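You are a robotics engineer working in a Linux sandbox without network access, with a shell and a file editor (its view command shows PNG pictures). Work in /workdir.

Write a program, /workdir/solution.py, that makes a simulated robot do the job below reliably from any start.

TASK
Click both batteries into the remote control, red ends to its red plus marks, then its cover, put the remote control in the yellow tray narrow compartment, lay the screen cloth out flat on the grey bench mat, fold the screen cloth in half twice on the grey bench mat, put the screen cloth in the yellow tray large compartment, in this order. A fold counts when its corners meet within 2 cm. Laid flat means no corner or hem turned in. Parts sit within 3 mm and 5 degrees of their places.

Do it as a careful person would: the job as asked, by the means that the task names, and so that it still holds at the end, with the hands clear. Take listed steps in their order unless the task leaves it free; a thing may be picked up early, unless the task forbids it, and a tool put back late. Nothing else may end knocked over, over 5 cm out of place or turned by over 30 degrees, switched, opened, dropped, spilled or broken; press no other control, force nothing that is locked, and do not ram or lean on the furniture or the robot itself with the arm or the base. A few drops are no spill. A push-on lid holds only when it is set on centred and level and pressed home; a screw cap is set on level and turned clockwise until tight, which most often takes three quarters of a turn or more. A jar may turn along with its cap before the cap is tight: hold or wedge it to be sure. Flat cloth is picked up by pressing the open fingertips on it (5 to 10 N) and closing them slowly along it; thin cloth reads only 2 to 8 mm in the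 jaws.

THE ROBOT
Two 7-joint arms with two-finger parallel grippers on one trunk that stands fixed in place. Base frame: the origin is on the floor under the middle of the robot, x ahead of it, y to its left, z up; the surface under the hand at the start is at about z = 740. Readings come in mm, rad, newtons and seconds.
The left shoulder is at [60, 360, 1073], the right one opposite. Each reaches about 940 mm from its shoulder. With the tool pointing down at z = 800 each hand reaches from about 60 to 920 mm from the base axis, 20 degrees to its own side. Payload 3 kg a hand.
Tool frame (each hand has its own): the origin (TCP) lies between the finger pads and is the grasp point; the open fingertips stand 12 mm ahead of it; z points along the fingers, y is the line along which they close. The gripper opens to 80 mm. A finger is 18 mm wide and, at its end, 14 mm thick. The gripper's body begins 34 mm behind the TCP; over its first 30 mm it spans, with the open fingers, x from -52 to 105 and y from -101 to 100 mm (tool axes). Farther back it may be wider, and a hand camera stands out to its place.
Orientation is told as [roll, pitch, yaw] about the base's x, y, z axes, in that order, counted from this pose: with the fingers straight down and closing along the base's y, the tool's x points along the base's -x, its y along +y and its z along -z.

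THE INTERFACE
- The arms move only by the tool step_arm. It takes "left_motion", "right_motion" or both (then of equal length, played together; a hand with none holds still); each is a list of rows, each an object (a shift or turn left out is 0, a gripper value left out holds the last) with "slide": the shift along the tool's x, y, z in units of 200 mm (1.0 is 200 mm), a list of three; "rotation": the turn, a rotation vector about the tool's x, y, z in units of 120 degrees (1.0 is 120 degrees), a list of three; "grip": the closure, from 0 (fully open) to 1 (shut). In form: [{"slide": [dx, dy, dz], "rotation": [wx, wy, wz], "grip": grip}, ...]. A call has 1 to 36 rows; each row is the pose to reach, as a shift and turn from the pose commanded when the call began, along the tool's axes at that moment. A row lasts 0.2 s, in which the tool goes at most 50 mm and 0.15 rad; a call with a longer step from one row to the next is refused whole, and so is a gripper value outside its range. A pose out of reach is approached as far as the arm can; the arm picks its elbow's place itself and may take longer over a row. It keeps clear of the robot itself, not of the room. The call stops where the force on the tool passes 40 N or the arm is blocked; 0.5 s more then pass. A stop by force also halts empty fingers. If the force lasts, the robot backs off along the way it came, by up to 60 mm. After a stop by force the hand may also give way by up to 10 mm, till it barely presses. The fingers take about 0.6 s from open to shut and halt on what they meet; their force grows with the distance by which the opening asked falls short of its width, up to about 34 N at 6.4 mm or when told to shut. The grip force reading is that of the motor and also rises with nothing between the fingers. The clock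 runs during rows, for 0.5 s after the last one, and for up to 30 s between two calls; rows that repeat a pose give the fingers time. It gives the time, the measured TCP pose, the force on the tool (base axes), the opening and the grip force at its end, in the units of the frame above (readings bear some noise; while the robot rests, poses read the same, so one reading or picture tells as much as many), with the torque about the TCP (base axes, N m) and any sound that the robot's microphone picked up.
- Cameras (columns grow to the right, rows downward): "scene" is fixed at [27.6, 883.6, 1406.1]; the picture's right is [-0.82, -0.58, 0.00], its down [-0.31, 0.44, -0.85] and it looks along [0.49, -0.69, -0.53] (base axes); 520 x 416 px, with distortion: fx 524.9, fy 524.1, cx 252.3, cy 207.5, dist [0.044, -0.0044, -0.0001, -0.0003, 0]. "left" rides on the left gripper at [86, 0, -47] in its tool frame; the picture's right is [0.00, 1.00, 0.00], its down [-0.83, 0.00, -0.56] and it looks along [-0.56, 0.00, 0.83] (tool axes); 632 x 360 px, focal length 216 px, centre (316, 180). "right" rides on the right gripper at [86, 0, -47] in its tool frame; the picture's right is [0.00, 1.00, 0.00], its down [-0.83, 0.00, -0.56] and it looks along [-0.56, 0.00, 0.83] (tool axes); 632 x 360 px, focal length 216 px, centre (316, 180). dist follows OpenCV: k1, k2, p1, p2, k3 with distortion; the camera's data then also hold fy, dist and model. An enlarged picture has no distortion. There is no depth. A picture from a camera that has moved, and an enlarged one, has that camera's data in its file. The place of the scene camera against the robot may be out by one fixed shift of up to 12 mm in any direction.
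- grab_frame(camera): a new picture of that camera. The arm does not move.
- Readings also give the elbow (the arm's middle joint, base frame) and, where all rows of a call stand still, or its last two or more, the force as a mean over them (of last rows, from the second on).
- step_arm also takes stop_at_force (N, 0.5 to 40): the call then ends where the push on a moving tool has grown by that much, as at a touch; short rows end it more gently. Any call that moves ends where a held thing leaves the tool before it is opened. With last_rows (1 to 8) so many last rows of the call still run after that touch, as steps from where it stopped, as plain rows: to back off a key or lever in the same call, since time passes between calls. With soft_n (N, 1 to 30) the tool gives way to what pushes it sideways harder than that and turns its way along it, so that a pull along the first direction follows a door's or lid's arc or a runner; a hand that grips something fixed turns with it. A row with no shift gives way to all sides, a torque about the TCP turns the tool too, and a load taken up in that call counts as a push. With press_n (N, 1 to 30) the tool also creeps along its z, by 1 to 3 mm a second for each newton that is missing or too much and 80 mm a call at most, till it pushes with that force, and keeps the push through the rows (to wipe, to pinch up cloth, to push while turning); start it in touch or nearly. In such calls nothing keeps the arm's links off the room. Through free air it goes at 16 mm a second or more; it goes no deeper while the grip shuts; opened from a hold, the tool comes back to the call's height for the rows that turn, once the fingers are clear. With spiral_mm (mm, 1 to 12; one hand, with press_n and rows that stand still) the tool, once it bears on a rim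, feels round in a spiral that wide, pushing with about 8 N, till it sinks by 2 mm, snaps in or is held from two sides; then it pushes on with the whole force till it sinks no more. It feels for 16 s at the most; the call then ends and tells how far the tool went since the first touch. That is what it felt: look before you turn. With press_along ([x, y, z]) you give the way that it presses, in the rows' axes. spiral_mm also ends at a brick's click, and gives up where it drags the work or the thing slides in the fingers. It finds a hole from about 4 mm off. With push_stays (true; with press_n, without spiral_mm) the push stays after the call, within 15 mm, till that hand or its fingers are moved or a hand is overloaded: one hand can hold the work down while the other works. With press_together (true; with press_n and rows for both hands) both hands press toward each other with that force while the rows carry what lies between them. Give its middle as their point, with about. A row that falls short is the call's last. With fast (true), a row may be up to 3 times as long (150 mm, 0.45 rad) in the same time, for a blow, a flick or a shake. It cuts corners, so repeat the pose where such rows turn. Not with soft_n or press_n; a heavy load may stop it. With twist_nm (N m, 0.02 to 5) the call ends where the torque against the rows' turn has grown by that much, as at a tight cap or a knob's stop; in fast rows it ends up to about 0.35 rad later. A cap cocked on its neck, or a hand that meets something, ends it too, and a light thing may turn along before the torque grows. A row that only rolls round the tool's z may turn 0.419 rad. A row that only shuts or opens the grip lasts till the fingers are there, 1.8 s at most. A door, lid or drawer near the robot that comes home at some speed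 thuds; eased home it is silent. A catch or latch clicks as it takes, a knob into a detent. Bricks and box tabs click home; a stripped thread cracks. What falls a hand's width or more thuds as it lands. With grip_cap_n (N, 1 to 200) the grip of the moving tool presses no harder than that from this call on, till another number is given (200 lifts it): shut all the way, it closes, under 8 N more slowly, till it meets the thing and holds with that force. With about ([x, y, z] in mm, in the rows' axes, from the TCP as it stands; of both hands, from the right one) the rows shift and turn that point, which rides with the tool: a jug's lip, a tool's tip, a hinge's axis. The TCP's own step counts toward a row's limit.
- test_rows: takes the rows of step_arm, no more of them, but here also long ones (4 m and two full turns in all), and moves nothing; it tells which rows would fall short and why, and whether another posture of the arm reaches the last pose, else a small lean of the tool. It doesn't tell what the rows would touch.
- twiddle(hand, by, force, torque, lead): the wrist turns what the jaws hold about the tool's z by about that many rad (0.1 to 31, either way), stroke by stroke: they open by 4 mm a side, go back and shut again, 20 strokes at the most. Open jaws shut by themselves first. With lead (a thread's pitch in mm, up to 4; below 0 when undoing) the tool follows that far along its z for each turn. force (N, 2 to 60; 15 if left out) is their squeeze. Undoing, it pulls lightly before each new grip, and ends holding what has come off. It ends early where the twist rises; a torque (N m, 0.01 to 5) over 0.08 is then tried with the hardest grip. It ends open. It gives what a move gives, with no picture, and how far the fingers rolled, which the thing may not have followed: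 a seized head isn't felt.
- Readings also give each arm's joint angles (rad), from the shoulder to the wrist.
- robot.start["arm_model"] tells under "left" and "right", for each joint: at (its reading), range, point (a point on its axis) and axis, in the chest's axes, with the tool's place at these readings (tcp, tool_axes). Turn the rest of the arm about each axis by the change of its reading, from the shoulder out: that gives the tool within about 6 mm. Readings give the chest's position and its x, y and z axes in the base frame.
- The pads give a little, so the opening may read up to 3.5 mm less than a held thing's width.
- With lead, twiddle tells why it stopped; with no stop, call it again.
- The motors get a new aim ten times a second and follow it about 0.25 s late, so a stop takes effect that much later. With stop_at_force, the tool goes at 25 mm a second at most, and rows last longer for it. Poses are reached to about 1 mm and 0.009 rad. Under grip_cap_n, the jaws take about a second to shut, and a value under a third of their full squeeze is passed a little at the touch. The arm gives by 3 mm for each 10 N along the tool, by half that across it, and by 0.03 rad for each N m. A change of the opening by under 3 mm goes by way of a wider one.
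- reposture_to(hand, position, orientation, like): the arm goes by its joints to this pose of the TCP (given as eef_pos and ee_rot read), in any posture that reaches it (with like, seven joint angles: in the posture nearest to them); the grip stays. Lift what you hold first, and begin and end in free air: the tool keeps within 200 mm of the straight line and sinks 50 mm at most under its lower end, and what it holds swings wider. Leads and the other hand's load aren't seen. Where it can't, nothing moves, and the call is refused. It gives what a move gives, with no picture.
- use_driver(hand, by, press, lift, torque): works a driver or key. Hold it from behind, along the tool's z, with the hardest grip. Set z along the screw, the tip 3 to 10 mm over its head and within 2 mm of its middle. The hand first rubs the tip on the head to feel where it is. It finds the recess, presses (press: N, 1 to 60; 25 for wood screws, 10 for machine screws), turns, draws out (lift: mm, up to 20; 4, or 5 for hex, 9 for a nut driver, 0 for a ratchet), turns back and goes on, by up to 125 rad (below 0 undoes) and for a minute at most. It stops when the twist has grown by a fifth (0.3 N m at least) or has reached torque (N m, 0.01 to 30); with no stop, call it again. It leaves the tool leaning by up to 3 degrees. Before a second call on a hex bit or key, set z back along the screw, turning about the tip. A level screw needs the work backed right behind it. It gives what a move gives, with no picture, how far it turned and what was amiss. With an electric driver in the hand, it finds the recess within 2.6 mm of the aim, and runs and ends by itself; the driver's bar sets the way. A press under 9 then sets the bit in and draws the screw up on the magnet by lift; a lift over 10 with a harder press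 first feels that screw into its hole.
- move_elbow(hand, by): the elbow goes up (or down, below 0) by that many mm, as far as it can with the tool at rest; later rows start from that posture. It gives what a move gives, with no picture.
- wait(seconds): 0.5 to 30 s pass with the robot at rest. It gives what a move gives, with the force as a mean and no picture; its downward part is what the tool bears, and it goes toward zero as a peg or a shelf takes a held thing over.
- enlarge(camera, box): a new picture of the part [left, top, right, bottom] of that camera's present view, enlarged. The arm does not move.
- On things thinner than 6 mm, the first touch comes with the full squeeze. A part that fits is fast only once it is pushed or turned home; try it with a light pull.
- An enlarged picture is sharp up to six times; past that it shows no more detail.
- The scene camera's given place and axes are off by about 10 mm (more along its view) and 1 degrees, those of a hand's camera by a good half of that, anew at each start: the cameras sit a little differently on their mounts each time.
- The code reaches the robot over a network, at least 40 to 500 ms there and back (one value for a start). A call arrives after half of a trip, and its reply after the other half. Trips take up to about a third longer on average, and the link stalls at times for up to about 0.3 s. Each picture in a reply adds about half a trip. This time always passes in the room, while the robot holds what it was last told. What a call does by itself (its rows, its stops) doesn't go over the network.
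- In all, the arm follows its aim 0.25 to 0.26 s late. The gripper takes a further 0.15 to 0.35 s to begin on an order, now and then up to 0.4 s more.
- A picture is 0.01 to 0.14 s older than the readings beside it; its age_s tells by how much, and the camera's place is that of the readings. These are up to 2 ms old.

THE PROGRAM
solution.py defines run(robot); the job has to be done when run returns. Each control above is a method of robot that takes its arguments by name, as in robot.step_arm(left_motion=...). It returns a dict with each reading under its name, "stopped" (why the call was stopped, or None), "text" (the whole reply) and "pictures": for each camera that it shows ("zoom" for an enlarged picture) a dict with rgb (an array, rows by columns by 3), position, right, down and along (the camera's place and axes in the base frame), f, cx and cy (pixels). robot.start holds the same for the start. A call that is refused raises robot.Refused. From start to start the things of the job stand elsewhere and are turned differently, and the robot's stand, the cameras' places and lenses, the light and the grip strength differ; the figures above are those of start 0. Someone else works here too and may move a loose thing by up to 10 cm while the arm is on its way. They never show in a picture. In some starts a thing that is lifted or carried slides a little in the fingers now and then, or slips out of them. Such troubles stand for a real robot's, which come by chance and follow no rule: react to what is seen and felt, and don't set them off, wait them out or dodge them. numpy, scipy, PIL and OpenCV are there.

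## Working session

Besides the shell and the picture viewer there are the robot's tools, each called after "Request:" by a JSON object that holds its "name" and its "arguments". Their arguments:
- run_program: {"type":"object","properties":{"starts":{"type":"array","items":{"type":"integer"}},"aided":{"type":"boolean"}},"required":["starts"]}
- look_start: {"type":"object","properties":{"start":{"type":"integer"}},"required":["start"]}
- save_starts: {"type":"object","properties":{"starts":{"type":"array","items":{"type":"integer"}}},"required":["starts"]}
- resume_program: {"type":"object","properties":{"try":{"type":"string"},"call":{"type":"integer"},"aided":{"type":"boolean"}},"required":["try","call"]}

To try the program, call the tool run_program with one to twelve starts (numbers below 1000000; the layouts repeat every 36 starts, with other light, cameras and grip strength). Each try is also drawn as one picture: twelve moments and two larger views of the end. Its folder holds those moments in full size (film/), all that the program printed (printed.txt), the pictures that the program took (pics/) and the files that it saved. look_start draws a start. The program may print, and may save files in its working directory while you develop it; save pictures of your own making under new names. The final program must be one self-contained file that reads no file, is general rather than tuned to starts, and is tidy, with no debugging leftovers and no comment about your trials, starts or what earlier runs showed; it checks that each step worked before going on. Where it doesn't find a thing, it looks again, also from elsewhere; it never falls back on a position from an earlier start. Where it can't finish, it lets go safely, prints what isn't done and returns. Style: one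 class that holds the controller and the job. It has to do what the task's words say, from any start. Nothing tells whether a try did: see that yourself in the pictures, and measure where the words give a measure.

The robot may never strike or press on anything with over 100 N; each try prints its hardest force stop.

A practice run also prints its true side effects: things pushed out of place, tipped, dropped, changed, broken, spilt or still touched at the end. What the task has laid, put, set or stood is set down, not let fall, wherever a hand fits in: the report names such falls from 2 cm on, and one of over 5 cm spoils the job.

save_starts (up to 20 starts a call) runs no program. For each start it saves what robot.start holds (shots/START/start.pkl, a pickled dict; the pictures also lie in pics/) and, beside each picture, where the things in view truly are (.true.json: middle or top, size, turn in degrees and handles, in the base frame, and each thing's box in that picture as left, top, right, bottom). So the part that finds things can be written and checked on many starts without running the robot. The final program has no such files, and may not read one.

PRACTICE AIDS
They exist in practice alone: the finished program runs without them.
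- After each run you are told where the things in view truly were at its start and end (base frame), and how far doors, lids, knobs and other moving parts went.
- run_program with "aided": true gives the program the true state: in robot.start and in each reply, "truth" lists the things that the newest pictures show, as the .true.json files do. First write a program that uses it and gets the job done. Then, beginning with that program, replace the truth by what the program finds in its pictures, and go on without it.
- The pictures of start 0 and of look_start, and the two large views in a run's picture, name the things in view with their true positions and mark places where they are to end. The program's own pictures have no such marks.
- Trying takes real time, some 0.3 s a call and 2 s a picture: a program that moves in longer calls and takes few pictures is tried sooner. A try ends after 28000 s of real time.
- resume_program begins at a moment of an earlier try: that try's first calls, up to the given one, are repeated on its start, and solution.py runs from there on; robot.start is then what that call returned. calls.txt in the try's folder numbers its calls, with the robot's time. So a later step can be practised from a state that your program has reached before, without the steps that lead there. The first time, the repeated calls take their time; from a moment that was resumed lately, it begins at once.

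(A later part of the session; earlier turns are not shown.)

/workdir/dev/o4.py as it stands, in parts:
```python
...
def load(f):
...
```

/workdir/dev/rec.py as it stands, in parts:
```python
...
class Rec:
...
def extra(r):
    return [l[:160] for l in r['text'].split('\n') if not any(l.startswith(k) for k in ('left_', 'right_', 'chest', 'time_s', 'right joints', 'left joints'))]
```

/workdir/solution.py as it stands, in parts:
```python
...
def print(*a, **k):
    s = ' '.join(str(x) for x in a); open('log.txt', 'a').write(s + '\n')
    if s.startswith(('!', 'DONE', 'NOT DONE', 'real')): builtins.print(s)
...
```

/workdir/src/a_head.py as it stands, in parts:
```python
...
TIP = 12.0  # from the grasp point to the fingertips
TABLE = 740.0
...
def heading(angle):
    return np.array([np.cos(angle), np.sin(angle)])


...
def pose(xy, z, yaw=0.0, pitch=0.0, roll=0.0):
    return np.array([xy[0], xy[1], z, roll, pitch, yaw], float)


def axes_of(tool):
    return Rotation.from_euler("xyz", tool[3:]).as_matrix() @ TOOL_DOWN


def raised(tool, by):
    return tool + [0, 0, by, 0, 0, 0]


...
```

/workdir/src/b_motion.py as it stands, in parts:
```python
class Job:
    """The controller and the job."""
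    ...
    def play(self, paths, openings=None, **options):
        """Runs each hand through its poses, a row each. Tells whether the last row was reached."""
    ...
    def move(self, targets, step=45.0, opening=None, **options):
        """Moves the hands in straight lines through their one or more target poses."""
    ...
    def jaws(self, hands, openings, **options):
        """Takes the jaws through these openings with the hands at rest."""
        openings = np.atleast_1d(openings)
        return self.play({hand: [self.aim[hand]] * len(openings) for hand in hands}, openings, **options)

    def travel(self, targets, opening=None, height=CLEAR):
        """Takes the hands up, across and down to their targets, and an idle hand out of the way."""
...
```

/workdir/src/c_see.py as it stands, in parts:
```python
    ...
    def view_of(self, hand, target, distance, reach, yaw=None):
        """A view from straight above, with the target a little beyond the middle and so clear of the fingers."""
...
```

```bash
cd /workdir; cat src/d_remote.py; cat dev/build.sh dev/rec.py dev/t6.py
```

```text
    # ---- getting ready ----

    def calibrate(self, hand, target):
        """Finds how the hand's camera sits on its mount, from five views of a thing that shows detail."""
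        facing = self.arm_heading(hand, target)
        for swing in (0.9, 0.6):
            views = []
            for yaw, pitch, distance, shift in ((0, NADIR, 260, (0, 0)), (swing, NADIR, 200, (0, 60)), (0, 0.15, 190, (0, 0)),
                                                (-swing, NADIR, 200, (0, -60)), (0, NADIR, 190, (60, 0))):
                middle = target + np.r_[turn(shift, facing + yaw), 0]
                self.travel({hand: self.viewpoint(middle, distance, facing + yaw, pitch)})
                views.append(self.picture(hand, target, 95))
            lens = self.fit_lens(views)
            print('  lens', hand, lens if lens is None else lens.round(1), getattr(self, 'debug', 0))
            if lens is not None:
                self.lens[hand] = lens
                return

    def survey(self):
        """Finds all the things of the job roughly, and calibrates both cameras on them."""
        for x, shift in ((480, 0), (540, -110), (430, 110), (560, 60)):
            targets = {"left": np.array([x, 280 + shift, TABLE]), "right": np.array([x, -200 + shift, TABLE])}
            self.travel({hand: self.viewpoint(target, 370, 0) for hand, target in targets.items()})
            left, right = self.picture("left"), self.picture("right")
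            near = self.picture("right", targets["right"], 210)
            self.mat = self.mat or self.find_mat(right) or self.find_mat(left)
            self.tray = self.tray or self.find_tray(left)
            self.cloth = self.cloth or self.mat and (self.find_cloth(left) or self.find_cloth(right))
            self.battery = self.battery or next(iter(self.find_batteries(near)), None)
            self.board = self.board or self.battery and self.find_board(near, self.battery)
            if self.mat and self.tray and self.cloth and self.board:
                break
        else:
            raise Unfinished("the things of the job are not all to be found")
        self.remote = self.find_remote(near) or self.board
        self.cover = self.find_cover(near) or self.board
        self.calibrate("left", np.r_[self.cloth.centre, TABLE + 15])
        self.calibrate("right", np.r_[self.board.centre, TABLE + 15])

    def free_place(self, size, near, yaws, hands):
        """A place on the mat, close to `near` and within the hands' reach, with room for a thing of that size."""
        places = (self.mat.centre + grid(220, 440, 10)).reshape(-1, 2)
        reach = np.array([min(self.reach_margin(hand, place) for hand in hands) for place in places])
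        scores = []
        for yaw in yaws:
            points = places[:, None] + turn(rim_of(size, 20)[0], yaw)
            room = np.min([gap_to(thing, points) for thing in (self.board, self.tray, self.cloth)]
                          + [30 - gap_to(self.mat, points)], 0).min(1)
            scores.append(np.minimum(np.minimum(room, reach), 20) - 0.02 * np.linalg.norm(places - near, axis=1))
        best = np.unravel_index(np.argmax(scores), np.shape(scores))
        return box(places[best[1]], yaws[best[0]], TABLE)

    # ---- handling rigid things ----

    def ways_to_carry(self, thing, goal):
        """Each hand's ways to take the thing to the goal, as (margin in mm, hand, half turn of the grip), best first."""
        ways = [(min(self.reach_margin(hand, [thing.centre, goal.centre]), 30 + 5 * (hand == "right"),
                     *(200 * self.wrist_margin(hand, end.centre, end.yaw + flip) - 20 for end in (thing, goal))), hand, flip)
                for hand in HANDS for flip in (0, np.pi)]
        return sorted(ways, reverse=True)

    def tool_at(self, hand, thing, z, flip=0.0):
        return pose(thing.centre, z, self.wrist_yaw(hand, thing.centre, thing.yaw + flip))

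    def grasp(self, hand, tool, width):
        """Closes the jaws at the pose. Tells whether they hold something of that width; if not, they let go."""
        self.travel({hand: raised(tool, 30)}, opening=width + 14, height=805)
        self.move({hand: tool}, step=10, stop_at_force=8)
        if np.abs(self.aim[hand] - tool)[:3].max() < 4:
            self.jaws([hand], [0, 0])
            if self.holds(hand, width):
                return True
        print('  no grasp', (self.aim[hand] - tool).round(1), self.opening(hand), extra(self.reading))
        self.let_go(hand, width + 14)
        return False

    def holds(self, hand, width):
        return -4 < self.opening(hand) - width < 2.5

    def carry(self, hand, tool, height, width):
        """Takes what the hand holds slowly to over the pose, at that height. Tells whether it is still held."""
        over = np.r_[tool[:2], height, tool[3:]]
        reached = self.move({hand: [np.r_[self.aim[hand][:2], height, self.aim[hand][3:]], over]}, step=16)
        if not reached: print('  carry', (self.aim[hand] - over).round(2), self.opening(hand), extra(self.reading))
        return reached and self.holds(hand, width)

    def lower(self, hand, tool, start, beyond, force=5):
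        """Lowers what the hand holds until it touches, and gives how far over the pose that was."""
        self.move({hand: raised(tool, start)}, step=10, stop_at_force=12)
        self.move({hand: raised(tool, -beyond)}, step=2.5, stop_at_force=force)
        print('  lower', (self.measured(hand) - tool)[:3].round(1), self.opening(hand), self.heard[-12:])
        return self.measured(hand)[2] - tool[2]

    def let_go(self, hand, opening):
        self.jaws([hand], [opening] * 2)
        self.move({hand: raised(self.aim[hand], 30)}, step=15)

    def set_down(self, hand, tool, height, width):
        if self.carry(hand, tool, height, width) or self.holds(hand, width):
            self.lower(hand, np.r_[self.aim[hand][:2], tool[2], self.aim[hand][3:]], 12, 14)
        self.let_go(hand, width + 6)

    def true_up(self, hand, tool):
        """The pose, corrected for how far the hand stands off its aim as its camera's data tell."""
        return tool - np.r_[(self.picture(hand).tool - self.aim[hand])[:2], 0, 0, 0, 0]

    def press(self, xy, top, yaw, force):
        """Presses a part down with the shut fingertips, and gives how far over `top` it then stands."""
        hand = max(HANDS, key=lambda hand: min(self.reach_margin(hand, xy), 5 * (hand == "right")))
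        tool = pose(xy, top + TIP, self.wrist_yaw(hand, xy, yaw, np.pi))
        self.travel({hand: raised(tool, 18)}, opening=0, height=805)
        self.move({hand: raised(tool, -0.35 * force)}, step=2.5, stop_at_force=force)
        over = self.measured(hand)[2] - tool[2]
        print('  press', round(over, 1), self.reading[hand + '_wrist_force'], self.heard[-12:])
        self.move({hand: raised(self.aim[hand], 25)})
        return over

    # ---- the remote control ----

    def see_remote(self):
        return self.seek("remote", self.find_remote, reach=72)

    def on_remote(self, local):
        return box(self.remote.centre + turn(local, self.remote.yaw), self.remote.yaw, self.remote.floor)

    def slot_of(self, battery):
        """The slot in which the battery lies with its red end to the plus mark, if any."""
        for index, slot in enumerate(SLOTS):
            offset = turn(battery.centre - self.on_remote(slot).centre, -self.remote.yaw)
            if (np.abs(offset) < [4.5, 2.5]).all() and abs(wrap(battery.yaw - self.remote.yaw)) < 0.12:
                return index
        return None

    def insert_battery(self, slot, tilt):
        """Lays a loose battery in the slot, with the hand tilted away from the other slot by that angle."""
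        battery = self.seek("battery", self.find_loose_battery)
        goal = self.on_remote(slot)
        width, depth = 2 * BATTERY_RADIUS, 8.5 if tilt else 7.5
        height = max(goal.z + REMOTE_SIZE[2], battery.z) + depth + 13
        margin, hand, flip = self.ways_to_carry(battery, goal)[0]
        direct = margin > -15
        if not direct:
            hands = [max(HANDS, key=lambda hand: self.reach_margin(hand, end.centre)) for end in (battery, goal)]
            goal = self.free_place(np.array([60.0, 60.0]), battery.centre, [goal.yaw + np.pi / 2], hands)
            margin, hand, flip = self.ways_to_carry(battery, goal)[0]
        print(' battery', battery.centre.round(), battery.z, hand, round(margin), direct)
        grip = self.tool_at(hand, battery, battery.z + depth, flip)
        if not self.grasp(hand, grip, width):
            return
        if not direct:
            self.battery = goal
            return self.set_down(hand, self.tool_at(hand, goal, goal.z + BATTERY_RADIUS + depth, flip), height, width)
        tool = self.tool_at(hand, goal, goal.z + SEATED + 4.5, flip)
        tool[3] = -tilt * np.sign(slot[1]) * np.cos(flip)
        tool[:3] -= axes_of(tool)[:, 2] * depth
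        if self.carry(hand, tool, height, width) and -2.5 < self.lower(hand, self.true_up(hand, tool), 12, 5) < 9:
            return self.let_go(hand, width + 6)
        self.set_down(hand, grip, height, width)

    def fit_batteries(self):
        pressed = set()
        for _ in range(16):
            remote = self.see_remote()
            filled = {self.slot_of(battery) for battery in self.find_batteries(remote.view, remote.floor + SEATED)} - {None}
            pressed &= filled
            if len(pressed) == len(SLOTS):
                return
            if filled - pressed:
                index = min(filled - pressed)
                top = remote.floor + SEATED + BATTERY_RADIUS
                if self.press(self.on_remote(SLOTS[index]).centre, top, remote.yaw, 20) < 1.2:
                    pressed.add(index)
            else:
                outward = [np.linalg.norm(self.on_remote(slot * [1, 11]).centre - self.cloth.centre) for slot in SLOTS]
                index = min({0, 1} - filled, key=outward.__getitem__)
                self.insert_battery(SLOTS[index], 0.35 * len(filled))
        raise Unfinished("the batteries do not click in")

    def fit_cover(self):
        width = COVER_SIZE[1]
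        for _ in range(7):
            cover = self.seek("cover", self.find_cover)
            remote = self.see_remote()
            goal = self.on_remote(BAY)
            cover.yaw = wrap(cover.yaw, goal.yaw, np.pi)
            _, hand, flip = self.ways_to_carry(cover, goal)[0]
            grip = self.tool_at(hand, cover, cover.z - 1, flip)
            if not self.grasp(hand, grip, width):
                continue
            tool = self.tool_at(hand, goal, remote.z - 1, flip)
            if self.carry(hand, tool, tool[2] + 25, width):
                tool = self.true_up(hand, tool)
                for nudge in ([0, 0], [-1.2, 0], [-0.4, 1.0], [-0.4, -1.0], [1.0, 0]):
                    over = self.lower(hand, tool + np.r_[turn(nudge, goal.yaw), 0, 0, 0, 0], 23, 6, force=7)
                    if over < 7 or not self.holds(hand, width):
                        break
                    self.move({hand: raised(self.aim[hand], 4)})
                if -3 < over < 7:
                    self.let_go(hand, width + 12)
                    self.see_remote()
                    if abs(self.press(self.on_remote(BAY).centre, remote.z, remote.yaw, 25)) < 1.8:
                        return
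                    continue
            self.set_down(hand, grip, tool[2] + 25, width)
        raise Unfinished("the cover does not click on")

    def see_tray(self):
        return self.seek("tray", self.find_tray, distance=400, reach=170)

    def in_tray(self, along):
        return box(self.tray.centre + along * heading(self.tray.yaw), self.tray.yaw + np.pi / 2, TRAY_FLOOR)

    def move_remote(self, goal):
        """Sets the remote control down at the goal, either way round, or as far on the way as one hand can."""
        remote, width = self.remote, REMOTE_SIZE[1]
        goals = [box(goal.centre, goal.yaw + end, goal.z) for end in (0, np.pi)]
        (margin, hand, flip), goal = max(((self.ways_to_carry(remote, goal)[0], goal) for goal in goals), key=lambda way: way[0][0])
        if margin < -15:
            goal = self.free_place(REMOTE_SIZE[:2] + [0, 50], goal.centre, [0, np.pi / 4, np.pi / 2, -np.pi / 4], HANDS)
            goals = [box(goal.centre, goal.yaw + end, goal.z) for end in (0, np.pi)]
            (margin, hand, flip), goal = max(((self.ways_to_carry(remote, goal)[0], goal) for goal in goals), key=lambda way: way[0][0])
        print(' remote', remote.centre.round(), remote.floor, goal.centre.round(), hand, round(margin))
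        rise = REMOTE_SIZE[2] - 3
        if self.grasp(hand, self.tool_at(hand, remote, remote.floor + rise, flip), width):
            self.set_down(hand, self.tool_at(hand, goal, goal.z + rise, flip), TABLE + 54 + rise, width)
            self.remote = box(self.aim[hand], goal.yaw, goal.z + REMOTE_SIZE[2])

    def stow_remote(self):
        for _ in range(8):
            self.see_tray()
            remote, goal = self.see_remote(), self.in_tray(NARROW)
            offset = turn(remote.centre - goal.centre, -goal.yaw)
            print('  offset', offset.round(1), remote.dbg)
            if (np.abs(offset) < 20).all() and abs(wrap(remote.yaw - goal.yaw, 0, np.pi)) < 0.2 and remote.floor < TRAY_FLOOR + 6:
                return
            self.move_remote(goal)
        raise Unfinished("the remote control does not go into the tray")
#!/bin/bash
# build.sh tN : experiment build; all prints go to log.txt, only lines starting with '!' are printed
cd /workdir; { cat src/*.py dev/rec.py; cat <<'P'
import builtins, os
def print(*a, **k):
    s = ' '.join(str(x) for x in a); open('log.txt', 'a').write(s + '\n')
    if s.startswith(('!', 'DONE', 'NOT DONE', 'real')): builtins.print(s)
N = int(os.getcwd().split('start')[-1].split('/')[0]) if 'start' in os.getcwd() else 0
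P
cat dev/$1.py; } > solution.py; python3 -m py_compile solution.py

import pickle, time
class Rec:
    def __init__(s, robot): s._r = robot; s.start = robot.start; s.Refused = robot.Refused; s.log = [('start', {}, robot.start)]; s.truth = {}; s.note(robot.start)
    def note(s, r):
        for n in {t['name'] for t in r.get('truth', [])}: s.truth[n] = [t for t in r['truth'] if t['name'] == n]
    def __getattr__(s, n):
        f = getattr(s._r, n)
        def g(**kw):
            t = time.time(); r = f(**kw); r['real'] = time.time() - t; s.log.append((n, kw, r)); s.note(r); return r
        return g
    def dump(s): pickle.dump(s.log, open('log.pkl', 'wb'))
def extra(r):
    return [l[:160] for l in r['text'].split('\n') if not any(l.startswith(k) for k in ('left_', 'right_', 'chest', 'time_s', 'right joints', 'left joints'))]
def run(robot):
    t0 = time.time(); robot = Rec(robot); j = Job(robot)
    try:
        j.survey(); j.fit_batteries(); j.fit_cover(); j.stow_remote(); print('DONE')
    except Unfinished as e: print('NOT DONE', e)
    print('real', round(time.time() - t0))
```

```bash
cd /workdir; cat dev/mot.py dev/cl.py; echo ------; cat dev/e5.py; echo -----; cat dev/e13.py; echo ----; cat dev/e14.py; echo; cat dev/e2.py; cat dev/lay.py; cat dev/tile.py dev/ld.py
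```

```text
import numpy as np, cv2, pickle, time
from scipy.spatial.transform import Rotation as Rot

TOOL_DOWN = np.diag([-1.0, 1.0, -1.0])
Z = np.array([0, 0, 1.0])
CAM = np.array([86, 0, -47.]); CAM_ALONG = np.array([-0.5615, 0, 0.8275])
def rot_of(rpy): return Rot.from_euler('xyz', rpy).as_matrix() @ TOOL_DOWN
def wrap(a, mid=0.0): return (a - mid + np.pi) % (2 * np.pi) - np.pi + mid
def P(xy, z, yaw=0.0, pitch=0.0, roll=0.0): return np.array([xy[0], xy[1], z, roll, pitch, yaw], float)
def look_pose(target, dist, yaw, pitch):
    R = rot_of([0, pitch, yaw])
    return np.r_[np.array(target, float) - R @ CAM_ALONG * dist - R @ CAM, 0, pitch, yaw]
def thing(r, name): return [x for x in r['truth'] if x['name'] == name]
def extra(r):
    return [l for l in r['text'].split('\n') if not any(l.startswith(k) for k in ('left_', 'right_', 'chest', 'time_s', 'right joints', 'left joints'))]
class Rec:
    def __init__(s, robot): s._r = robot; s.start = robot.start; s.Refused = robot.Refused; s.log = [('start', {}, robot.start)]
    def __getattr__(s, n):
        f = getattr(s._r, n)
        def g(**kw):
            t = time.time(); r = f(**kw); s.log.append((n, kw, r)); s.last_dt = time.time() - t; return r
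        return g
    def dump(s): pickle.dump(s.log, open('log.pkl', 'wb'))
class Ctl:
    def __init__(s, robot):
        s.robot = robot; s.r = robot.start
        if 'left_eef_pos' not in s.r: s.r = robot.wait(seconds=0.5)
        s.cmd = {}
        for h in ('left', 'right'):
            s.cmd[h] = np.zeros(6); s.cmd[h][5] = (-1 if h == 'right' else 1) * s.r[h + '_joint angles'][6]
            s.cmd[h] = s.pose(h)
    def pose(s, h):
        p = np.r_[s.r[h + '_eef_pos'], s.r[h + '_ee_rot']]; p[5] = wrap(p[5], s.cmd[h][5]); return p
    def play(s, paths, grips=None, **kw):
        n = len(next(iter(paths.values()))); i = 0
        while i < n:
            k = min(36, n - i)
            while k > 1 and any(np.abs(p[i + k - 1][3:] - s.cmd[h][3:]).sum() > 2.9 for h, p in paths.items()): k -= 1
            args = {}
            for h, path in paths.items():
                R = rot_of(s.cmd[h][3:]); rows = []
                for j in range(i, i + k):
                    p = path[j]
                    row = {'slide': list(R.T @ (p[:3] - s.cmd[h][:3]) / 200), 'rotation': list(Rot.from_matrix(R.T @ rot_of(p[3:])).as_rotvec() / np.radians(120))}
                    if grips and h in grips: row['grip'] = float(np.broadcast_to(grips[h], n)[j])
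                    rows.append(row)
                args[h + '_motion'] = rows
            s.r = s.robot.step_arm(**args, **kw); ok = True
            for h, path in paths.items():
                s.cmd[h] = np.array(path[i + k - 1]); m = s.pose(h); e = m - s.cmd[h]
                if s.r['stopped'] or 'press_n' in kw or np.abs(e[:3]).max() > 5 or np.abs(e[3:]).max() > .05: s.cmd[h] = m
                if 'out of reach' in s.r['text']: ok = False; print('REACH', extra(s.r)[0][:12], extra(s.r)[0][60:])
            if s.r['stopped'] or not ok: return False
            i += k
        return True
    def move(s, step=45, grip=None, rows=1, left=None, right=None, **kw):
        T = {h: np.atleast_2d(t) for h, t in (('left', left), ('right', right)) if t is not None}
        paths = {h: [] for h in T}; last = {h: s.cmd[h] for h in T}
        for j in range(len(next(iter(T.values())))):
            n = max(rows, max(int(np.ceil(max(np.linalg.norm(T[h][j, :3] - last[h][:3]) / step, np.linalg.norm(T[h][j, 3:] - last[h][3:]) / .135))) for h in T))
            for h in T:
                paths[h] += list(np.linspace(last[h], T[h][j], n + 1)[1:]); last[h] = T[h][j]
        return s.play(paths, None if grip is None else {h: grip for h in T}, **kw)
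    def grip(s, hands, values, **kw):
        values = np.atleast_1d(values)
        return s.play({h: [s.cmd[h]] * len(values) for h in hands}, {h: values for h in hands}, **kw)
    def show(s, h, tag=''):
        r = s.r
        print(tag, h[0], 't', r['time_s'], r[h + '_eef_pos'], r[h + '_ee_rot'], 'F', r[h + '_wrist_force'], 'open', r[h + '_opening'], r[h + '_grip_force'], [x[:150] for x in extra(r)], 'dt %.1f' % getattr(s.robot, 'last_dt', 0))
    def scene(s, centre=(500, 90, 760), half=300):
        p = s.robot.grab_frame(camera='scene') if not hasattr(s, 'sc') else None
        if p: s.sc = p['pictures']['scene']
        p = s.sc; q = np.array([p['right'], p['down'], p['along']]) @ (np.array(centre) - p['position'])
        u = q[:2] / q[2] * p['f'] + [p['cx'], p['cy']]; w = half / q[2] * p['f']
        r = s.robot.enlarge(camera='scene', box=[int(max(0, u[0] - w)), int(max(0, u[1] - w * .8)), int(min(520, u[0] + w)), int(min(416, u[1] + w * .8))])
        c = thing(r, 'screen cloth') if 'truth' in r else []
        if c: print('  cloth', {k: v for k, v in c[0].items() if k not in ('name', 'corners')}); s.cloth = c[0]
        return r
B = ('left', 'right')
class Cl(Ctl):
    def top(c, xy=(480, 60)):
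        c.move(**{h: np.r_[c.cmd[h][:2], max(c.cmd[h][2], 850), c.cmd[h][3:]] for h in B})
        c.move(right=P([480, -330], 900, 0)); c.move(left=look_pose([*xy, 750], 330, 0, .595)); r = c.robot.enlarge(camera='left', box=[116, 50, 516, 278])
        c.cloth = thing(r, 'screen cloth')[0]; print({k: v for k, v in c.cloth.items() if k not in ('name',)})
        return np.array(c.cloth['own_corners'])[:, :2]
    def eye(c, h='left'): c.robot.enlarge(camera=h, box=[176, 200, 456, 358])
    def pinch(c, at, yaw, inward, W, force=6, z=757, n=6):
        g0 = 1 - W / 80; n = int(W // 7)
        if len(at) == 1: c.move(**{h: P([450, 420 if h == 'left' else -420], 950, 0) for h in B if h not in at})
        c.move(**{h: P(at[h], 830, yaw[h]) for h in at}, grip=g0)
        c.move(**{h: P(at[h], z, yaw[h]) for h in at}, rows=3)
        c.move(**{h: c.cmd[h] for h in at}, rows=3, press_n=force)
        for h in at: c.show(h, 'touch')
        d = np.r_[inward, 0, 0, 0, 0] * W / 2
        c.play({h: [c.cmd[h] + d * min(1, (i + 1) / n) for i in range(n + 2)] for h in at}, {h: [g0 + (1 - g0) * min(1, (i + 1) / n) for i in range(n + 2)] for h in at}, press_n=force)
        c.grip(list(at), 1)
        for h in at: c.show(h, 'pinch')
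    def arc(c, e, zend=764, H=70, n=14):
        s = {h: c.cmd[h].copy() for h in e}
        def f(h, t):
            u = (1 - np.cos(np.pi * t)) / 2 * .6 + .4 * t
            p = s[h].copy(); p[:2] += (e[h] - s[h][:2]) * u; p[2] += (zend - p[2]) * t + H * np.sin(np.pi * t); return p
        c.play({h: [f(h, t) for t in np.linspace(0, 1, n + 1)[1:]] for h in e})
        for h in e: c.show(h, 'down')
    def pinch2(c, at, yaw, W=44, force=6, z=757, n=5):
        g0 = 1 - W / 80
        c.move(**{h: P(at[h], 800, yaw[h]) for h in at}, grip=g0)
        c.move(**{h: P(at[h], z, yaw[h]) for h in at}, rows=3)
        c.move(**{h: c.cmd[h] for h in at}, rows=3, press_n=force)
        c.grip(list(at), list(np.linspace(g0, 1, n + 1)[1:]) + [1, 1], press_n=force)
        for h in at: c.show(h, 'pinch')
    def hang(c, hands, d, start, L=160, see=None):
        base = {h: c.cmd[h].copy() for h in hands}; d = np.array(d, float)
        f = lambda s, z: {h: np.r_[base[h][:2] + d * s, z, base[h][3:]] for h in hands}
        c.move(**f(0, 840), step=30)
        if see: see(790)
        c.move(**f(start, 770 + L), step=30)
        if see: see(850)
        c.move(**f(start, 740 + L), step=30); c.move(**f(start + 60, 705 + L), step=20); c.move(**f(start + L + 15, 762), step=20)
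        if see: see(760)
        c.grip(hands, [.5, .5]); c.move(**f(start + L + 15, 850))
------
def pinch2(c, at, yaw, W=44, force=6, z=757, n=5):
    g0 = 1 - W / 80
    c.move(**{h: P(at[h], 830, yaw[h]) for h in at}, grip=g0)
    c.move(**{h: P(at[h], z, yaw[h]) for h in at}, rows=3)
    c.move(**{h: c.cmd[h] for h in at}, rows=3, press_n=force)
    c.grip(list(at), list(np.linspace(g0, 1, n + 1)[1:]) + [1, 1], press_n=force)
    for h in at: c.show(h, 'pinch')
def run(robot):
    robot = Rec(robot); c = Cl(robot)
    c.move(**{k: np.r_[c.cmd[k][:2], 850, c.cmd[k][3:]] for k in B})
    yaw = dict(left=-np.pi / 2, right=np.pi / 2)
    pinch2(c, dict(left=[484, 219 - 30], right=[484, -97 + 30]), yaw)
    c.scene()
    d = lambda x, z: {h: np.r_[x, c.cmd[h][1], z, c.cmd[h][3:]] for h in B}
    c.move(**d(484, 840), step=30); c.scene(centre=(500, 90, 800))
    c.move(**d(400, 930), step=30); c.scene(centre=(450, 90, 820))
    c.move(**d(400, 900), step=30)
    c.move(**d(460, 865), step=20); c.scene(centre=(450, 90, 820))
    c.move(**d(575, 762), step=20); c.scene()
    c.grip(B, [.5, .5]); c.move(**d(575, 850)); c.scene()
    c.top()
    robot.dump()
-----
def run(robot):
    robot = Rec(robot); c = Cl(robot); hem = -4; x = 485
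    c.move(left=P([x, hem + 250], 850, -np.pi / 2), right=P([x, hem - 50], 850, np.pi / 2))
    def see(z=None):
        r = c.robot.enlarge(camera='right', box=[106, 90, 526, 330] if z else [176, 180, 456, 338]); print({k: v for k, v in thing(r, 'screen cloth')[0].items() if k in ('own_corners', 'top_z')})
        if z: c.scene(centre=(500, 60, z), half=220)
    at = dict(left=[x, 138], right=[x, -12]); yaw = dict(left=-np.pi / 2, right=np.pi / 2); W = 56; g0 = 1 - W / 80; n = 6
    c.move(**{h: P(at[h], 800, yaw[h]) for h in at}, grip=g0)
    c.move(**{h: P(at[h], 757, yaw[h]) for h in at}, rows=3)
    c.move(**{h: c.cmd[h] for h in at}, rows=3, press_n=5); c.show('right'); see()
    G = list(np.linspace(g0, 1, n + 1)[1:])
    c.grip(B, G[:3], press_n=5); see()
    c.grip(B, G[3:] + [1, 1], press_n=5); see()
    for h in B: c.show(h, 'pinch')
    c.hang(B, [1, 0], -85, see=see)
    c.move(left=P([x, hem + 250], 850, -np.pi / 2), right=P([x, hem - 50], 850, np.pi / 2))
    c.top()
    robot.dump()
----
def run(robot):
    robot = Rec(robot); c = Cl(robot); h = 'left'; yaw = -np.pi / 2
    def see(z=None, cen=(500, 60)):
        r = c.robot.enlarge(camera=h, box=[106, 90, 526, 330] if z else [176, 180, 456, 338]); print({k: v for k, v in thing(r, 'screen cloth')[0].items() if k in ('own_corners', 'top_z')})
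        if z: c.scene(centre=(*cen, z), half=220)
    W = 50; g0 = 1 - W / 80; n = 6; x = 597 - W / 2; y = 70
    c.move(left=P([x, y], 820, yaw), grip=g0); c.move(left=P([x, y], 757, yaw), step=20); c.show(h); see()
    d = np.array([-1, 0, 0, 0, 0, 0]) * (W - 8) / 2
    c.play({h: [c.cmd[h] + d * min(1, (i + 1) / n) for i in range(n + 2)]}, {h: [g0 + (1 - g0) * min(1, (i + 1) / n) for i in range(n + 2)]}); c.show(h, 'pinch'); see()
    c.move(left=P([500, y], 860, yaw), step=25); c.move(left=P([440, y], 950, yaw), step=25); see(860, (440, 70))
    T = np.array([438, 446]); a = np.radians(3); u = np.array([np.cos(a), np.sin(a)]); f = lambda s, z: P(T + u * s, z, yaw + a)
    c.move(left=f(-92, 950), step=30); c.move(left=f(-92, 905), step=20); c.move(left=f(-40, 868), step=20); c.scene(centre=(440, 446, 800), half=220)
    c.move(left=f(62, 768), step=20); c.scene(centre=(440, 446, 780), half=220)
    c.grip([h], [.6, .6]); c.move(left=f(62, 850))
    c.top(T)
    robot.dump()

def run(robot):
    robot = Rec(robot); c = Ctl(robot); B = ('left', 'right')
    yaw = {'left': -np.pi / 2, 'right': np.pi / 2}
    def top():
        c.move(left=look_pose([480, 60, 750], 420, 0, .595), right=P([480, -330], 900, 0)); r = robot.enlarge(camera='left', box=[126, 72, 506, 288])
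        c.cloth = thing(r, 'screen cloth')[0]; print({k: v for k, v in c.cloth.items() if k not in ('name', 'corners')})
    def drag(iL, iR, tL, tR):
        K = np.array(c.cloth['own_corners'])[:, :2]; mid = K.mean(0)
        a = {h: K[i] + 28 * (mid - K[i]) / np.linalg.norm(mid - K[i]) for h, i in (('left', iL), ('right', iR))}
        c.move(left=P(a['left'], 830, yaw['left']), right=P(a['right'], 830, yaw['right']), grip=1)
        c.move(left=P(a['left'], 757, yaw['left']), right=P(a['right'], 757, yaw['right']), rows=3)
        c.move(left=c.cmd['left'], right=c.cmd['right'], rows=3, press_n=4)
        for h in B: c.show(h, 'touch')
        z = {h: c.cmd[h][2] for h in B}
        c.move(left=P(tL, z['left'], yaw['left']), right=P(tR, z['right'], yaw['right']), step=15, press_n=4)
        for h in B: c.show(h, 'drag')
        c.move(**{h: c.cmd[h] + [0, 0, 70, 0, 0, 0] for h in B})
        c.scene()
    m = np.array([480, 60]); e = 145
    c.scene()
    drag(3, 0, m + [-e, e], m + [-e, -e])
    drag(2, 1, m + [e, e], m + [e, -e])
    top(); e = 150
    drag(3, 1, m + [-e, e], m + [e, -e])
    drag(2, 0, m + [e, e], m + [-e, -e])
    top()
    robot.dump()
import json, numpy as np
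def layout(s):
    th={}
    for c in ['scene','left','right']:
        for t in json.load(open(f'/workdir/shots/{s}/pics/000_{c}.true.json'))['things']: th.setdefault(t['name'],t)
    if 'yellow tray' not in th:
        n=th['yellow tray narrow compartment']; a=np.radians(n['yaw'])
        th['yellow tray']=dict(centre=list(np.array(n['top'])-109*np.array([-np.sin(a),np.cos(a),0])),yaw=n['yaw'],size=[215,310,25])
    return th
def rect(c,size,yaw):
    a=np.radians(yaw); R=np.array([[np.cos(a),-np.sin(a)],[np.sin(a),np.cos(a)]])
    return np.array(c[:2])+(np.array([[1,1],[-1,1],[-1,-1],[1,-1]])*np.array(size[:2])/2)@R.T
def best(th,size=330,use=('yellow tray','remote board')):
    m=th['grey bench mat']; M=rect(m['top'],m['size'],0)
    X,Y=np.meshgrid(np.arange(380,640,4.),np.arange(-200,320,4.)); C=np.dstack([X,Y]).reshape(-1,2); out=(-1e9,)
    for yaw in range(-24,25,2):
        S=rect([0,0],[size,size],yaw)
        cl=np.minimum((C+S.min(0)-M.min(0)).min(1),(M.max(0)-C-S.max(0)).min(1))
        for n in use:
            t=th[n]; T=rect(t['centre'],t['size'],t['yaw']); sep=[]
            for a in (yaw,yaw+90,t['yaw'],t['yaw']+90):
                u=np.array([np.cos(np.radians(a)),np.sin(np.radians(a))])
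                sep+= [C@u+(S@u).min()-(T@u).max(),(T@u).min()-C@u-(S@u).max()]
            cl=np.minimum(cl,np.max(sep,0))
        i=cl.argmax()
        if cl[i]>out[0]: out=(round(cl[i]),C[i].tolist(),yaw)
    return out
if __name__=='__main__':
    for s in range(36):
        th=layout(s); K=np.array(th['screen cloth']['own_corners']); d=K[1]-K[0]+K[2]-K[3]
        print(s,best(th),'cloth yaw',round(np.degrees(np.arctan2(d[1],d[0]))),th['screen cloth']['centre'][:2], 'board',th['remote board']['centre'][:2])
import cv2,glob,numpy as np,sys,os
# tile.py run pattern cols [scale] [from] [to]
run=sorted(glob.glob('/workdir/runs/%s*'%sys.argv[1]))[-1] if sys.argv[1]!='last' else sorted(glob.glob('/workdir/runs/*'))[-1]
f=sorted(glob.glob(run+'/'+sys.argv[2])); cols=int(sys.argv[3]); sc=float(sys.argv[4]) if len(sys.argv)>4 else 1
if len(sys.argv)>5: f=f[int(sys.argv[5]):int(sys.argv[6]) if len(sys.argv)>6 else None]
print(run,[os.path.basename(x) for x in f])
im=[cv2.imread(x) for x in f]
H=max(i.shape[0] for i in im); W=max(i.shape[1] for i in im)
out=[]
for i,x in zip(im,f):
    o=np.zeros((H,W,3),np.uint8); o[:i.shape[0],:i.shape[1]]=i
    o=cv2.resize(o,None,fx=sc,fy=sc,interpolation=cv2.INTER_AREA if sc<1 else cv2.INTER_CUBIC)
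    cv2.putText(o,os.path.basename(x)[:-4],(3,14),0,0.5,(0,255,255),1); out.append(o)
while len(out)%cols: out.append(out[0]*0)
cv2.imwrite('/workdir/v/a.png',np.vstack([np.hstack(out[i:i+cols]) for i in range(0,len(out),cols)]))
import sys, pickle, glob, numpy as np, cv2
src=''.join(open(f).read() for f in sorted(glob.glob('/workdir/src/*.py')))
exec(src.split('\ndef run(robot)')[0])
def mk():
    st=pickle.load(open('/workdir/shots/0/start.pkl','rb'))
    return Job(SimpleNamespace(start=st))
def sheet(ims,cols,scale=1,name='/workdir/v/a.png'):
    ims=[cv2.resize(np.dstack([i]*3) if i.ndim==2 else i,None,fx=scale,fy=scale,interpolation=cv2.INTER_AREA) for i in ims]
    h=max(i.shape[0] for i in ims); w=max(i.shape[1] for i in ims); rows=-(-len(ims)//cols)
    S=np.zeros((rows*h,cols*w,3),np.uint8)
    for k,i in enumerate(ims): S[k//cols*h:k//cols*h+i.shape[0],k%cols*w:k%cols*w+i.shape[1]]=i
    cv2.imwrite(name,S[:,:,::-1])
```

```bash
cd /workdir; ls runs/026_start35 runs/026_start35/pics; cat runs/026_start35/printed.txt | tail -30; python3 -c "
import json
for t in json.load(open('shots/35/pics/000_scene.true.json')) if False else []: print(t)
"; ls shots/35 shots/35/*; cat shots/35/pics/*scene.true.json | head -c 5000
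```

```text
runs/026_start35:
calls.txt
film
film.png
log.pkl
pics
printed.txt
solution.py

runs/026_start35/pics:
081_zoom.json
081_zoom.png
084_zoom.json
084_zoom.png
087_zoom.json
087_zoom.png
088_scene.json
088_scene.png
089_zoom.json
089_zoom.png
094_zoom.json
094_zoom.png
096_zoom.json
096_zoom.png
103_zoom.json
103_zoom.png
 l t 96.8 [572.2, 69.7, 756.8] [-0.005, 0.002, -1.569] F [-0.7, -0.1, -0.1] open 50.6 0.2 [] dt 2.4
{'top_z': 769.0, 'own_corners': [[430.0, -5.0, 743.0], [439.0, 12.0, 741.0], [438.0, 15.0, 742.0], [433.0, 5.0, 741.0]]}
pinch l t 99.2 [550.1, 69.7, 758.4] [0.002, -0.001, -1.569] F [0.3, -0.5, 3.2] open 4.4 12.1 [] dt 9.8
{'top_z': 777.0, 'own_corners': [[433.0, -6.0, 745.0], [431.0, 15.0, 741.0], [430.0, 18.0, 742.0], [431.0, 8.0, 741.0]]}
{'top_z': 968.0, 'own_corners': [[438.0, -5.0, 817.0], [475.0, 18.0, 797.0], [442.0, 19.0, 795.0], [444.0, 12.0, 813.0]]}
  cloth {'centre': [441.0, 74.0, 885.0], 'top_z': 968.0, 'own_corners': [[433.0, -5.0, 817.0], [470.0, 17.0, 796.0], [438.0, 18.0, 796.0], [439.0, 11.0, 813.0]], 'lies_open': 0.09}
  cloth {'centre': [385.0, 446.0, 810.0], 'top_z': 887.0, 'own_corners': [[361.0, 365.0, 745.0], [383.0, 377.0, 745.0], [337.0, 391.0, 745.0], [351.0, 384.0, 745.0]], 'lies_open': 0.15}
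  cloth {'centre': [454.0, 449.0, 752.0], 'top_z': 787.0, 'own_corners': [[394.0, 355.0, 745.0], [390.0, 371.0, 745.0], [372.0, 382.0, 747.0], [387.0, 373.0, 748.0]], 'lies_open': 0.24}
{'centre': [456.0, 449.0, 750.0], 'corners': [[528.0, 519.0, 760.0], [379.0, 533.0, 745.0], [393.0, 355.0, 745.0], [544.0, 389.0, 755.0]], 'top_z': 778.0, 'own_corners': [[393.0, 355.0, 745.0], [390.0, 371.0, 745.0], [372.0, 382.0, 747.0], [386.0, 373.0, 748.0]], 'lies_open': 0.26}
shots/35/start.pkl

shots/35:
pics
start.pkl

shots/35/pics:
000_left.json
000_left.png
000_left.true.json
000_right.json
000_right.png
000_right.true.json
000_scene.json
000_scene.png
000_scene.true.json
{"time_s": 0.0, "things": [{"name": "remote control", "centre": [456.0, -308.0, 761.0], "size": [175.0, 46.0, 27.0], "yaw": -165.0, "tilt": 0, "foot_top_z": [748.0, 775.0], "box": [272, 140, 331, 154]}, {"name": "battery", "centre": [381.0, -260.0, 755.0], "size": [50.0, 14.0, 14.0], "yaw": -165.0, "tilt": 6, "foot_top_z": [747.0, 763.0], "box": [314, 156, 332, 161]}, {"name": "battery", "centre": [372.0, -225.0, 755.0], "size": [50.0, 14.0, 14.0], "yaw": 15.0, "tilt": 6, "foot_top_z": [747.0, 763.0], "box": [315, 162, 334, 167]}, {"name": "battery cover", "centre": [483.0, -216.0, 757.0], "size": [65.0, 46.0, 18.0], "yaw": -171.0, "tilt": 0, "foot_top_z": [748.0, 766.0], "box": [275, 155, 298, 168]}, {"name": "yellow tray narrow compartment", "top": [591.0, 453.0, 744.0], "size": [206.0, 82.0], "yaw": -87.0}, {"name": "screen cloth", "centre": [539.0, 72.0, 753.0], "corners": [[627.0, 186.0, 744.0], [413.0, 145.0, 742.0], [446.0, -55.0, 741.0], [652.0, -11.0, 741.0]], "top_z": 788.0, "own_corners": [[446.0, -55.0, 741.0], [652.0, -11.0, 741.0], [627.0, 186.0, 744.0], [413.0, 145.0, 742.0]], "lies_open": 0.43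, "box": [194, 190, 287, 239]}, {"name": "grey bench mat", "top": [480.0, 111.0, 740.0], "size": [448.0, 899.0], "yaw": 0.0}, {"name": "yellow tray large compartment", "top": [438.0, 446.0, 744.0], "size": [206.0, 212.0], "yaw": -87.0}, {"name": "remote board", "centre": [445.0, -267.0, 745.0], "size": [156.0, 210.0, 10.0], "yaw": 105.0, "tilt": 0, "foot_top_z": [740.0, 750.0], "box": [266, 145, 340, 172]}, {"name": "red loom", "centre": [570.0, -436.0, 743.0], "corners": [[587.0, -384.0, 742.0], [553.0, -384.0, 742.0], [547.0, -503.0, 745.0], [593.0, -503.0, 745.0]], "top_z": 745.0, "box": [264, 121, 285, 139]}, {"name": "red plug", "centre": [547.0, -518.0, 745.0], "size": [10.0, 24.0, 27.0], "yaw": -85.0, "tilt": 90, "foot_top_z": [740.0, 750.0], "box": [281, 118, 290, 124]}, {"name": "yellow loom", "centre": [670.0, -436.0, 743.0], "corners": [[687.0, -384.0, 742.0], [653.0, -384.0, 742.0], [647.0, -503.0, 745.0], [693.0, -503.0, 745.0]], "top_z": 745.0, "box": [234, 117, 256, 136]}, {"name": "red plug", "centre": [593.0, -518.0, 745.0], "size": [10.0, 24.0, 27.0], "yaw": -95.0, "tilt": 90, "foot_top_z": [740.0, 750.0], "box": [268, 116, 276, 122]}, {"name": "yellow plug", "centre": [647.0, -518.0, 745.0], "size": [10.0, 18.0, 27.0], "yaw": -76.0, "tilt": 90, "foot_top_z": [740.0, 750.0], "box": [254, 116, 261, 121]}, {"name": "yellow plug", "centre": [693.0, -518.0, 745.0], "size": [10.0, 18.0, 27.0], "yaw": -109.0, "tilt": 90, "foot_top_z": [740.0, 750.0], "box": [241, 114, 247, 119]}]}
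```

```bash
cd /workdir; python3 dev/tile.py 026 'pics/*zoom.png' 4 0.6
```

```text
/workdir/runs/026_start35 ['081_zoom.png', '084_zoom.png', '087_zoom.png', '089_zoom.png', '094_zoom.png', '096_zoom.png', '103_zoom.png']
```

View /workdir/v/a.png

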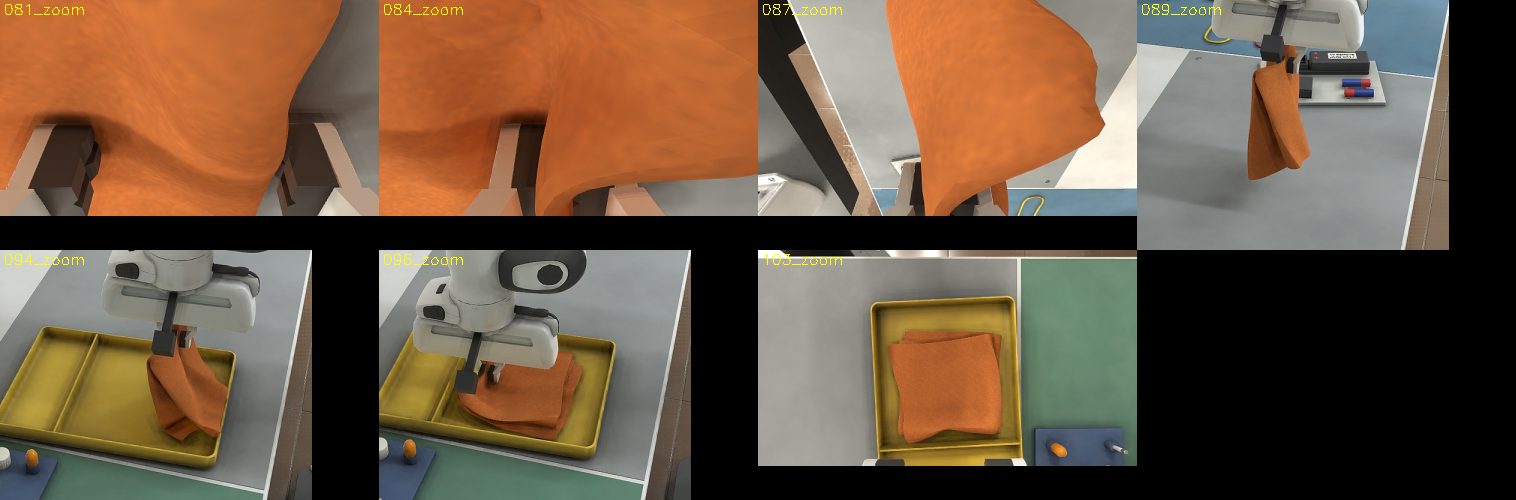

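```bash
cd /workdir
cat > dev/cx.py <<'E'

def cloth_truth(j, tag=''):
    c = j.robot.truth['screen cloth'][0]; K = np.array(c['own_corners'])
    gap = max(np.linalg.norm(a - b) for a in K for b in K)
    print('!', tag, 'gap %.0f' % gap, K.astype(int).tolist(), 'top', c['top_z'], 'open', c['lies_open'])
    return K
def scene(j, centre, half=220):
    if not hasattr(j, 'sc'): j.sc = j.robot.grab_frame(camera='scene')['pictures']['scene']
    p = j.sc; q = np.array([p['right'], p['down'], p['along']]) @ (np.array(centre) - p['position'])
    u = q[:2] / q[2] * p['f'] + [p['cx'], p['cy']]; w = half / q[2] * p['f']
    j.robot.enlarge(camera='scene', box=[int(max(0, u[0] - w)), int(max(0, u[1] - w * .8)), int(min(520, u[0] + w)), int(min(416, u[1] + w * .8))])
def eye(j, h='left'): j.robot.enlarge(camera=h, box=[176, 190, 456, 348])
def show(j, h, tag=''):
    r = j.reading; print('!', tag, h[0], r[h + '_eef_pos'], r[h + '_ee_rot'], 'F', r[h + '_wrist_force'], 'M', r[h + '_moment'], 'open', r[h + '_opening'], r[h + '_grip_force'], extra(r))
def resumed(robot):
    robot = Rec(robot)
    if 'left_eef_pos' not in robot.start: robot.start = robot.wait(seconds=0.5)
    return Job(robot)
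E
cat > dev/s1.py <<'E'
def scoop_pose(inner, yaw, side, W, h):
    roll = side * np.arcsin(h / (W + 14)); t = pose(inner, 0, yaw, 0, roll); A = axes_of(t)
    t[:2] -= (A @ [0, side * W / 2, TIP])[:2]
    t[2] = TABLE + 0.2 - (A @ [0, -side * (W / 2 + 14), TIP])[2]
    return t
def run(robot):
    j = resumed(robot); h = 'left'; yaw = -np.pi / 2; side = 1
    for W, hh in ((56, 6.0),):
        inner = np.array([430 - 6 + W, 78.0])
        t = scoop_pose(inner, yaw, side, W, hh)
        j.travel({h: raised(t, 30)}, opening=W); eye(j); cloth_truth(j, 'before')
        j.move({h: raised(t, 3)}, step=10); j.jaws([h], [W] * 3, press_n=5); show(j, h, 'touch'); print('!', t.round(2)); eye(j)
        dz = j.aim[h][2] - t[2]
        Ws = np.linspace(W, 8, 8)[1:]
        j.play({h: [raised(scoop_pose(inner, yaw, side, w, hh), dz) for w in Ws[:4]]}, Ws[:4]); show(j, h, 'half'); eye(j)
        j.play({h: [raised(scoop_pose(inner, yaw, side, w, hh), dz) for w in list(Ws[4:]) + [8, 8]]}, list(Ws[4:]) + [0, 0]); show(j, h, 'shut'); eye(j); cloth_truth(j, 'shut')
        top = j.aim[h].copy(); top[3] = 0
        j.move({h: raised(top, 50)}, step=15); show(j, h, 'up'); eye(j); scene(j, (480, 70, 780), 150); cloth_truth(j, 'up')
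        j.move({h: raised(top, 190) + [100, 0, 0, 0, 0, 0]}, step=20); show(j, h, 'up'); scene(j, (540, 70, 860), 180); cloth_truth(j, 'hang')
        T = np.array([438, 446]); a = np.radians(3); u = heading(a); f = lambda s, z: pose(T + u * s, z, yaw + a)
        j.move({h: f(92, 950)}, step=30); j.move({h: f(92, 880)}, step=20); j.move({h: f(50, 850)}, step=20); scene(j, (440, 446, 800))
        j.move({h: f(-36, 765)}, step=20); scene(j, (440, 446, 780)); cloth_truth(j, 'laid')
        j.play({h: [f(-36 - (w - 8) / 2, 765) for w in (20, 32, 44, 44)]}, [20, 32, 44, 44]); j.move({h: raised(j.aim[h], 80)})
        j.view_of(h, np.r_[T, 750], 300, 130); cloth_truth(j, 'end')
E
sed -i 's#cat src/\*.py dev/rec.py;#cat src/*.py dev/rec.py dev/cx.py;#' dev/build.sh; dev/build.sh s1; tail -3 runs/025_start35/calls.txt
```

```text
58 89.0 s step_arm
59 92.2 s step_arm
60 92.3 s enlarge
```

Request:
{"name": "resume_program", "arguments": {"try": "025_start35", "call": 59, "aided": true}}

```text
start 35: the program ran to its end; ended at 123 s after 27 calls; force stops 0; side effects: none; picture: runs/035_start35/film.png
truly, at the start (base frame, mm): remote control middle [456.0, -308.0, 761.0], turned -165.0 degrees; battery middle [381.0, -260.0, 755.0], turned -165.0 degrees; battery middle [372.0, -225.0, 755.0], turned 15.0 degrees; battery cover middle [483.0, -216.0, 757.0], turned -171.0 degrees; yellow tray narrow compartment top [591.0, 453.0, 744.0], turned -87.0 degrees; screen cloth middle [539.0, 72.0, 753.0], its own corners [[446.0, -55.0, 741.0], [652.0, -11.0, 741.0], [627.0, 186.0, 744.0], [413.0, 145.0, 742.0]], 43% lying open; grey bench mat top [480.0, 111.0, 740.0], turned 0.0 degrees; yellow tray large compartment top [438.0, 446.0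, 744.0], turned -87.0 degrees; remote board middle [445.0, -267.0, 745.0], turned 105.0 degrees; red loom middle [570.0, -436.0, 743.0]; red plug middle [547.0, -518.0, 745.0], turned -85.0 degrees; yellow loom middle [670.0, -436.0, 743.0]; red plug middle [593.0, -518.0, 745.0], turned -95.0 degrees; yellow plug middle [647.0, -518.0, 745.0], turned -76.0 degrees; yellow plug middle [693.0, -518.0, 745.0], turned -109.0 degrees
truly, at the end (base frame, mm): remote control middle [456.0, -308.0, 761.0], turned -165.0 degrees; battery middle [381.0, -260.0, 755.0], turned -165.0 degrees; battery middle [372.0, -225.0, 755.0], turned 15.0 degrees; battery cover middle [483.0, -216.0, 757.0], turned -171.0 degrees; yellow tray narrow compartment top [591.0, 453.0, 744.0], turned -87.0 degrees; screen cloth middle [481.0, 397.0, 757.0], its own corners [[365.0, 368.0, 747.0], [597.0, 293.0, 741.0], [589.0, 292.0, 743.0], [369.0, 373.0, 745.0]], 34% lying open; grey bench mat top [480.0, 111.0, 740.0], turned 0.0 degrees; yellow tray large compartment top [438.0, 446.0, 744.0], turned -87.0 degrees; yellow tray middle [482.0, 448.0, 752.0], turned -87.0 degrees; red loom middle [570.0, -436.0, 743.0]; red plug middle [547.0, -518.0, 745.0], turned -85.0 degrees; remote board middle [445.0, -267.0, 745.0], turned 105.0 degrees; red plug middle [593.0, -518.0, 745.0], turned -95.0 degrees; pilot bulb middle [550.0, 610.0, 765.0], turned -90.0 degrees; control knob middle [595.0, 610.0, 756.0], turned -40.0 degrees; yellow plug middle [647.0, -518.0, 745.0], turned -76.0 degrees
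! before gap 22 [[430, -5, 743], [440, 12, 741], [438, 15, 742], [433, 5, 741]] top 770.0 open 0.27
! touch l [450.2, 77.8, 755.6] [0.078, 0.002, -1.571] F [0.2, 0.4, 7.1] M [0.02, 0.34, -0.01] open 56.4 0.3 []
! [ 4.5107e+02  7.8000e+01  7.5576e+02  9.0000e-02  0.0000e+00 -1.5700e+00]
! half l [461.5, 77.3, 755.9] [0.132, 0.0, -1.571] F [-6.5, 1.0, 9.7] M [0.01, 0.38, -0.07] open 28.8 2.9 []
! shut l [473.2, 78.4, 756.5] [0.283, -0.003, -1.569] F [-2.5, 0.6, 6.9] M [-0.02, 0.05, 0.04] open 4.2 40.4 []
! shut gap 22 [[437, 10, 755], [446, 16, 741], [449, 24, 743], [441, 19, 741]] top 770.0 open 0.25
! up l [472.5, 77.5, 803.9] [0.005, 0.003, -1.572] F [-0.2, 0.1, -0.4] M [0.06, -0.06, -0.02] open 4.1 39.3 []
! up gap 66 [[439, 7, 806], [445, 13, 741], [446, 21, 744], [439, 24, 781]] top 810.0 open 0.24
! up l [571.8, 77.0, 944.9] [0.007, 0.003, -1.573] F [-0.8, 0.6, 0.3] M [0.02, -0.04, 0.03] open 4.1 39.9 []
! hang gap 235 [[538, 8, 957], [445, 13, 741], [446, 21, 744], [535, 24, 926]] top 957.0 open 0.21
! laid gap 243 [[371, 375, 759], [598, 290, 741], [590, 289, 743], [374, 381, 745]] top 797.0 open 0.31
! end gap 244 [[365, 368, 747], [597, 293, 741], [589, 292, 743], [369, 373, 745]] top 795.0 open 0.34
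```

```bash
cd /workdir; python3 dev/tile.py last 'pics/*zoom.png' 3 0.8 0 6
```

```text
/workdir/runs/035_start35 ['079_zoom.png', '082_zoom.png', '085_zoom.png', '087_zoom.png', '089_zoom.png', '091_zoom.png']
```

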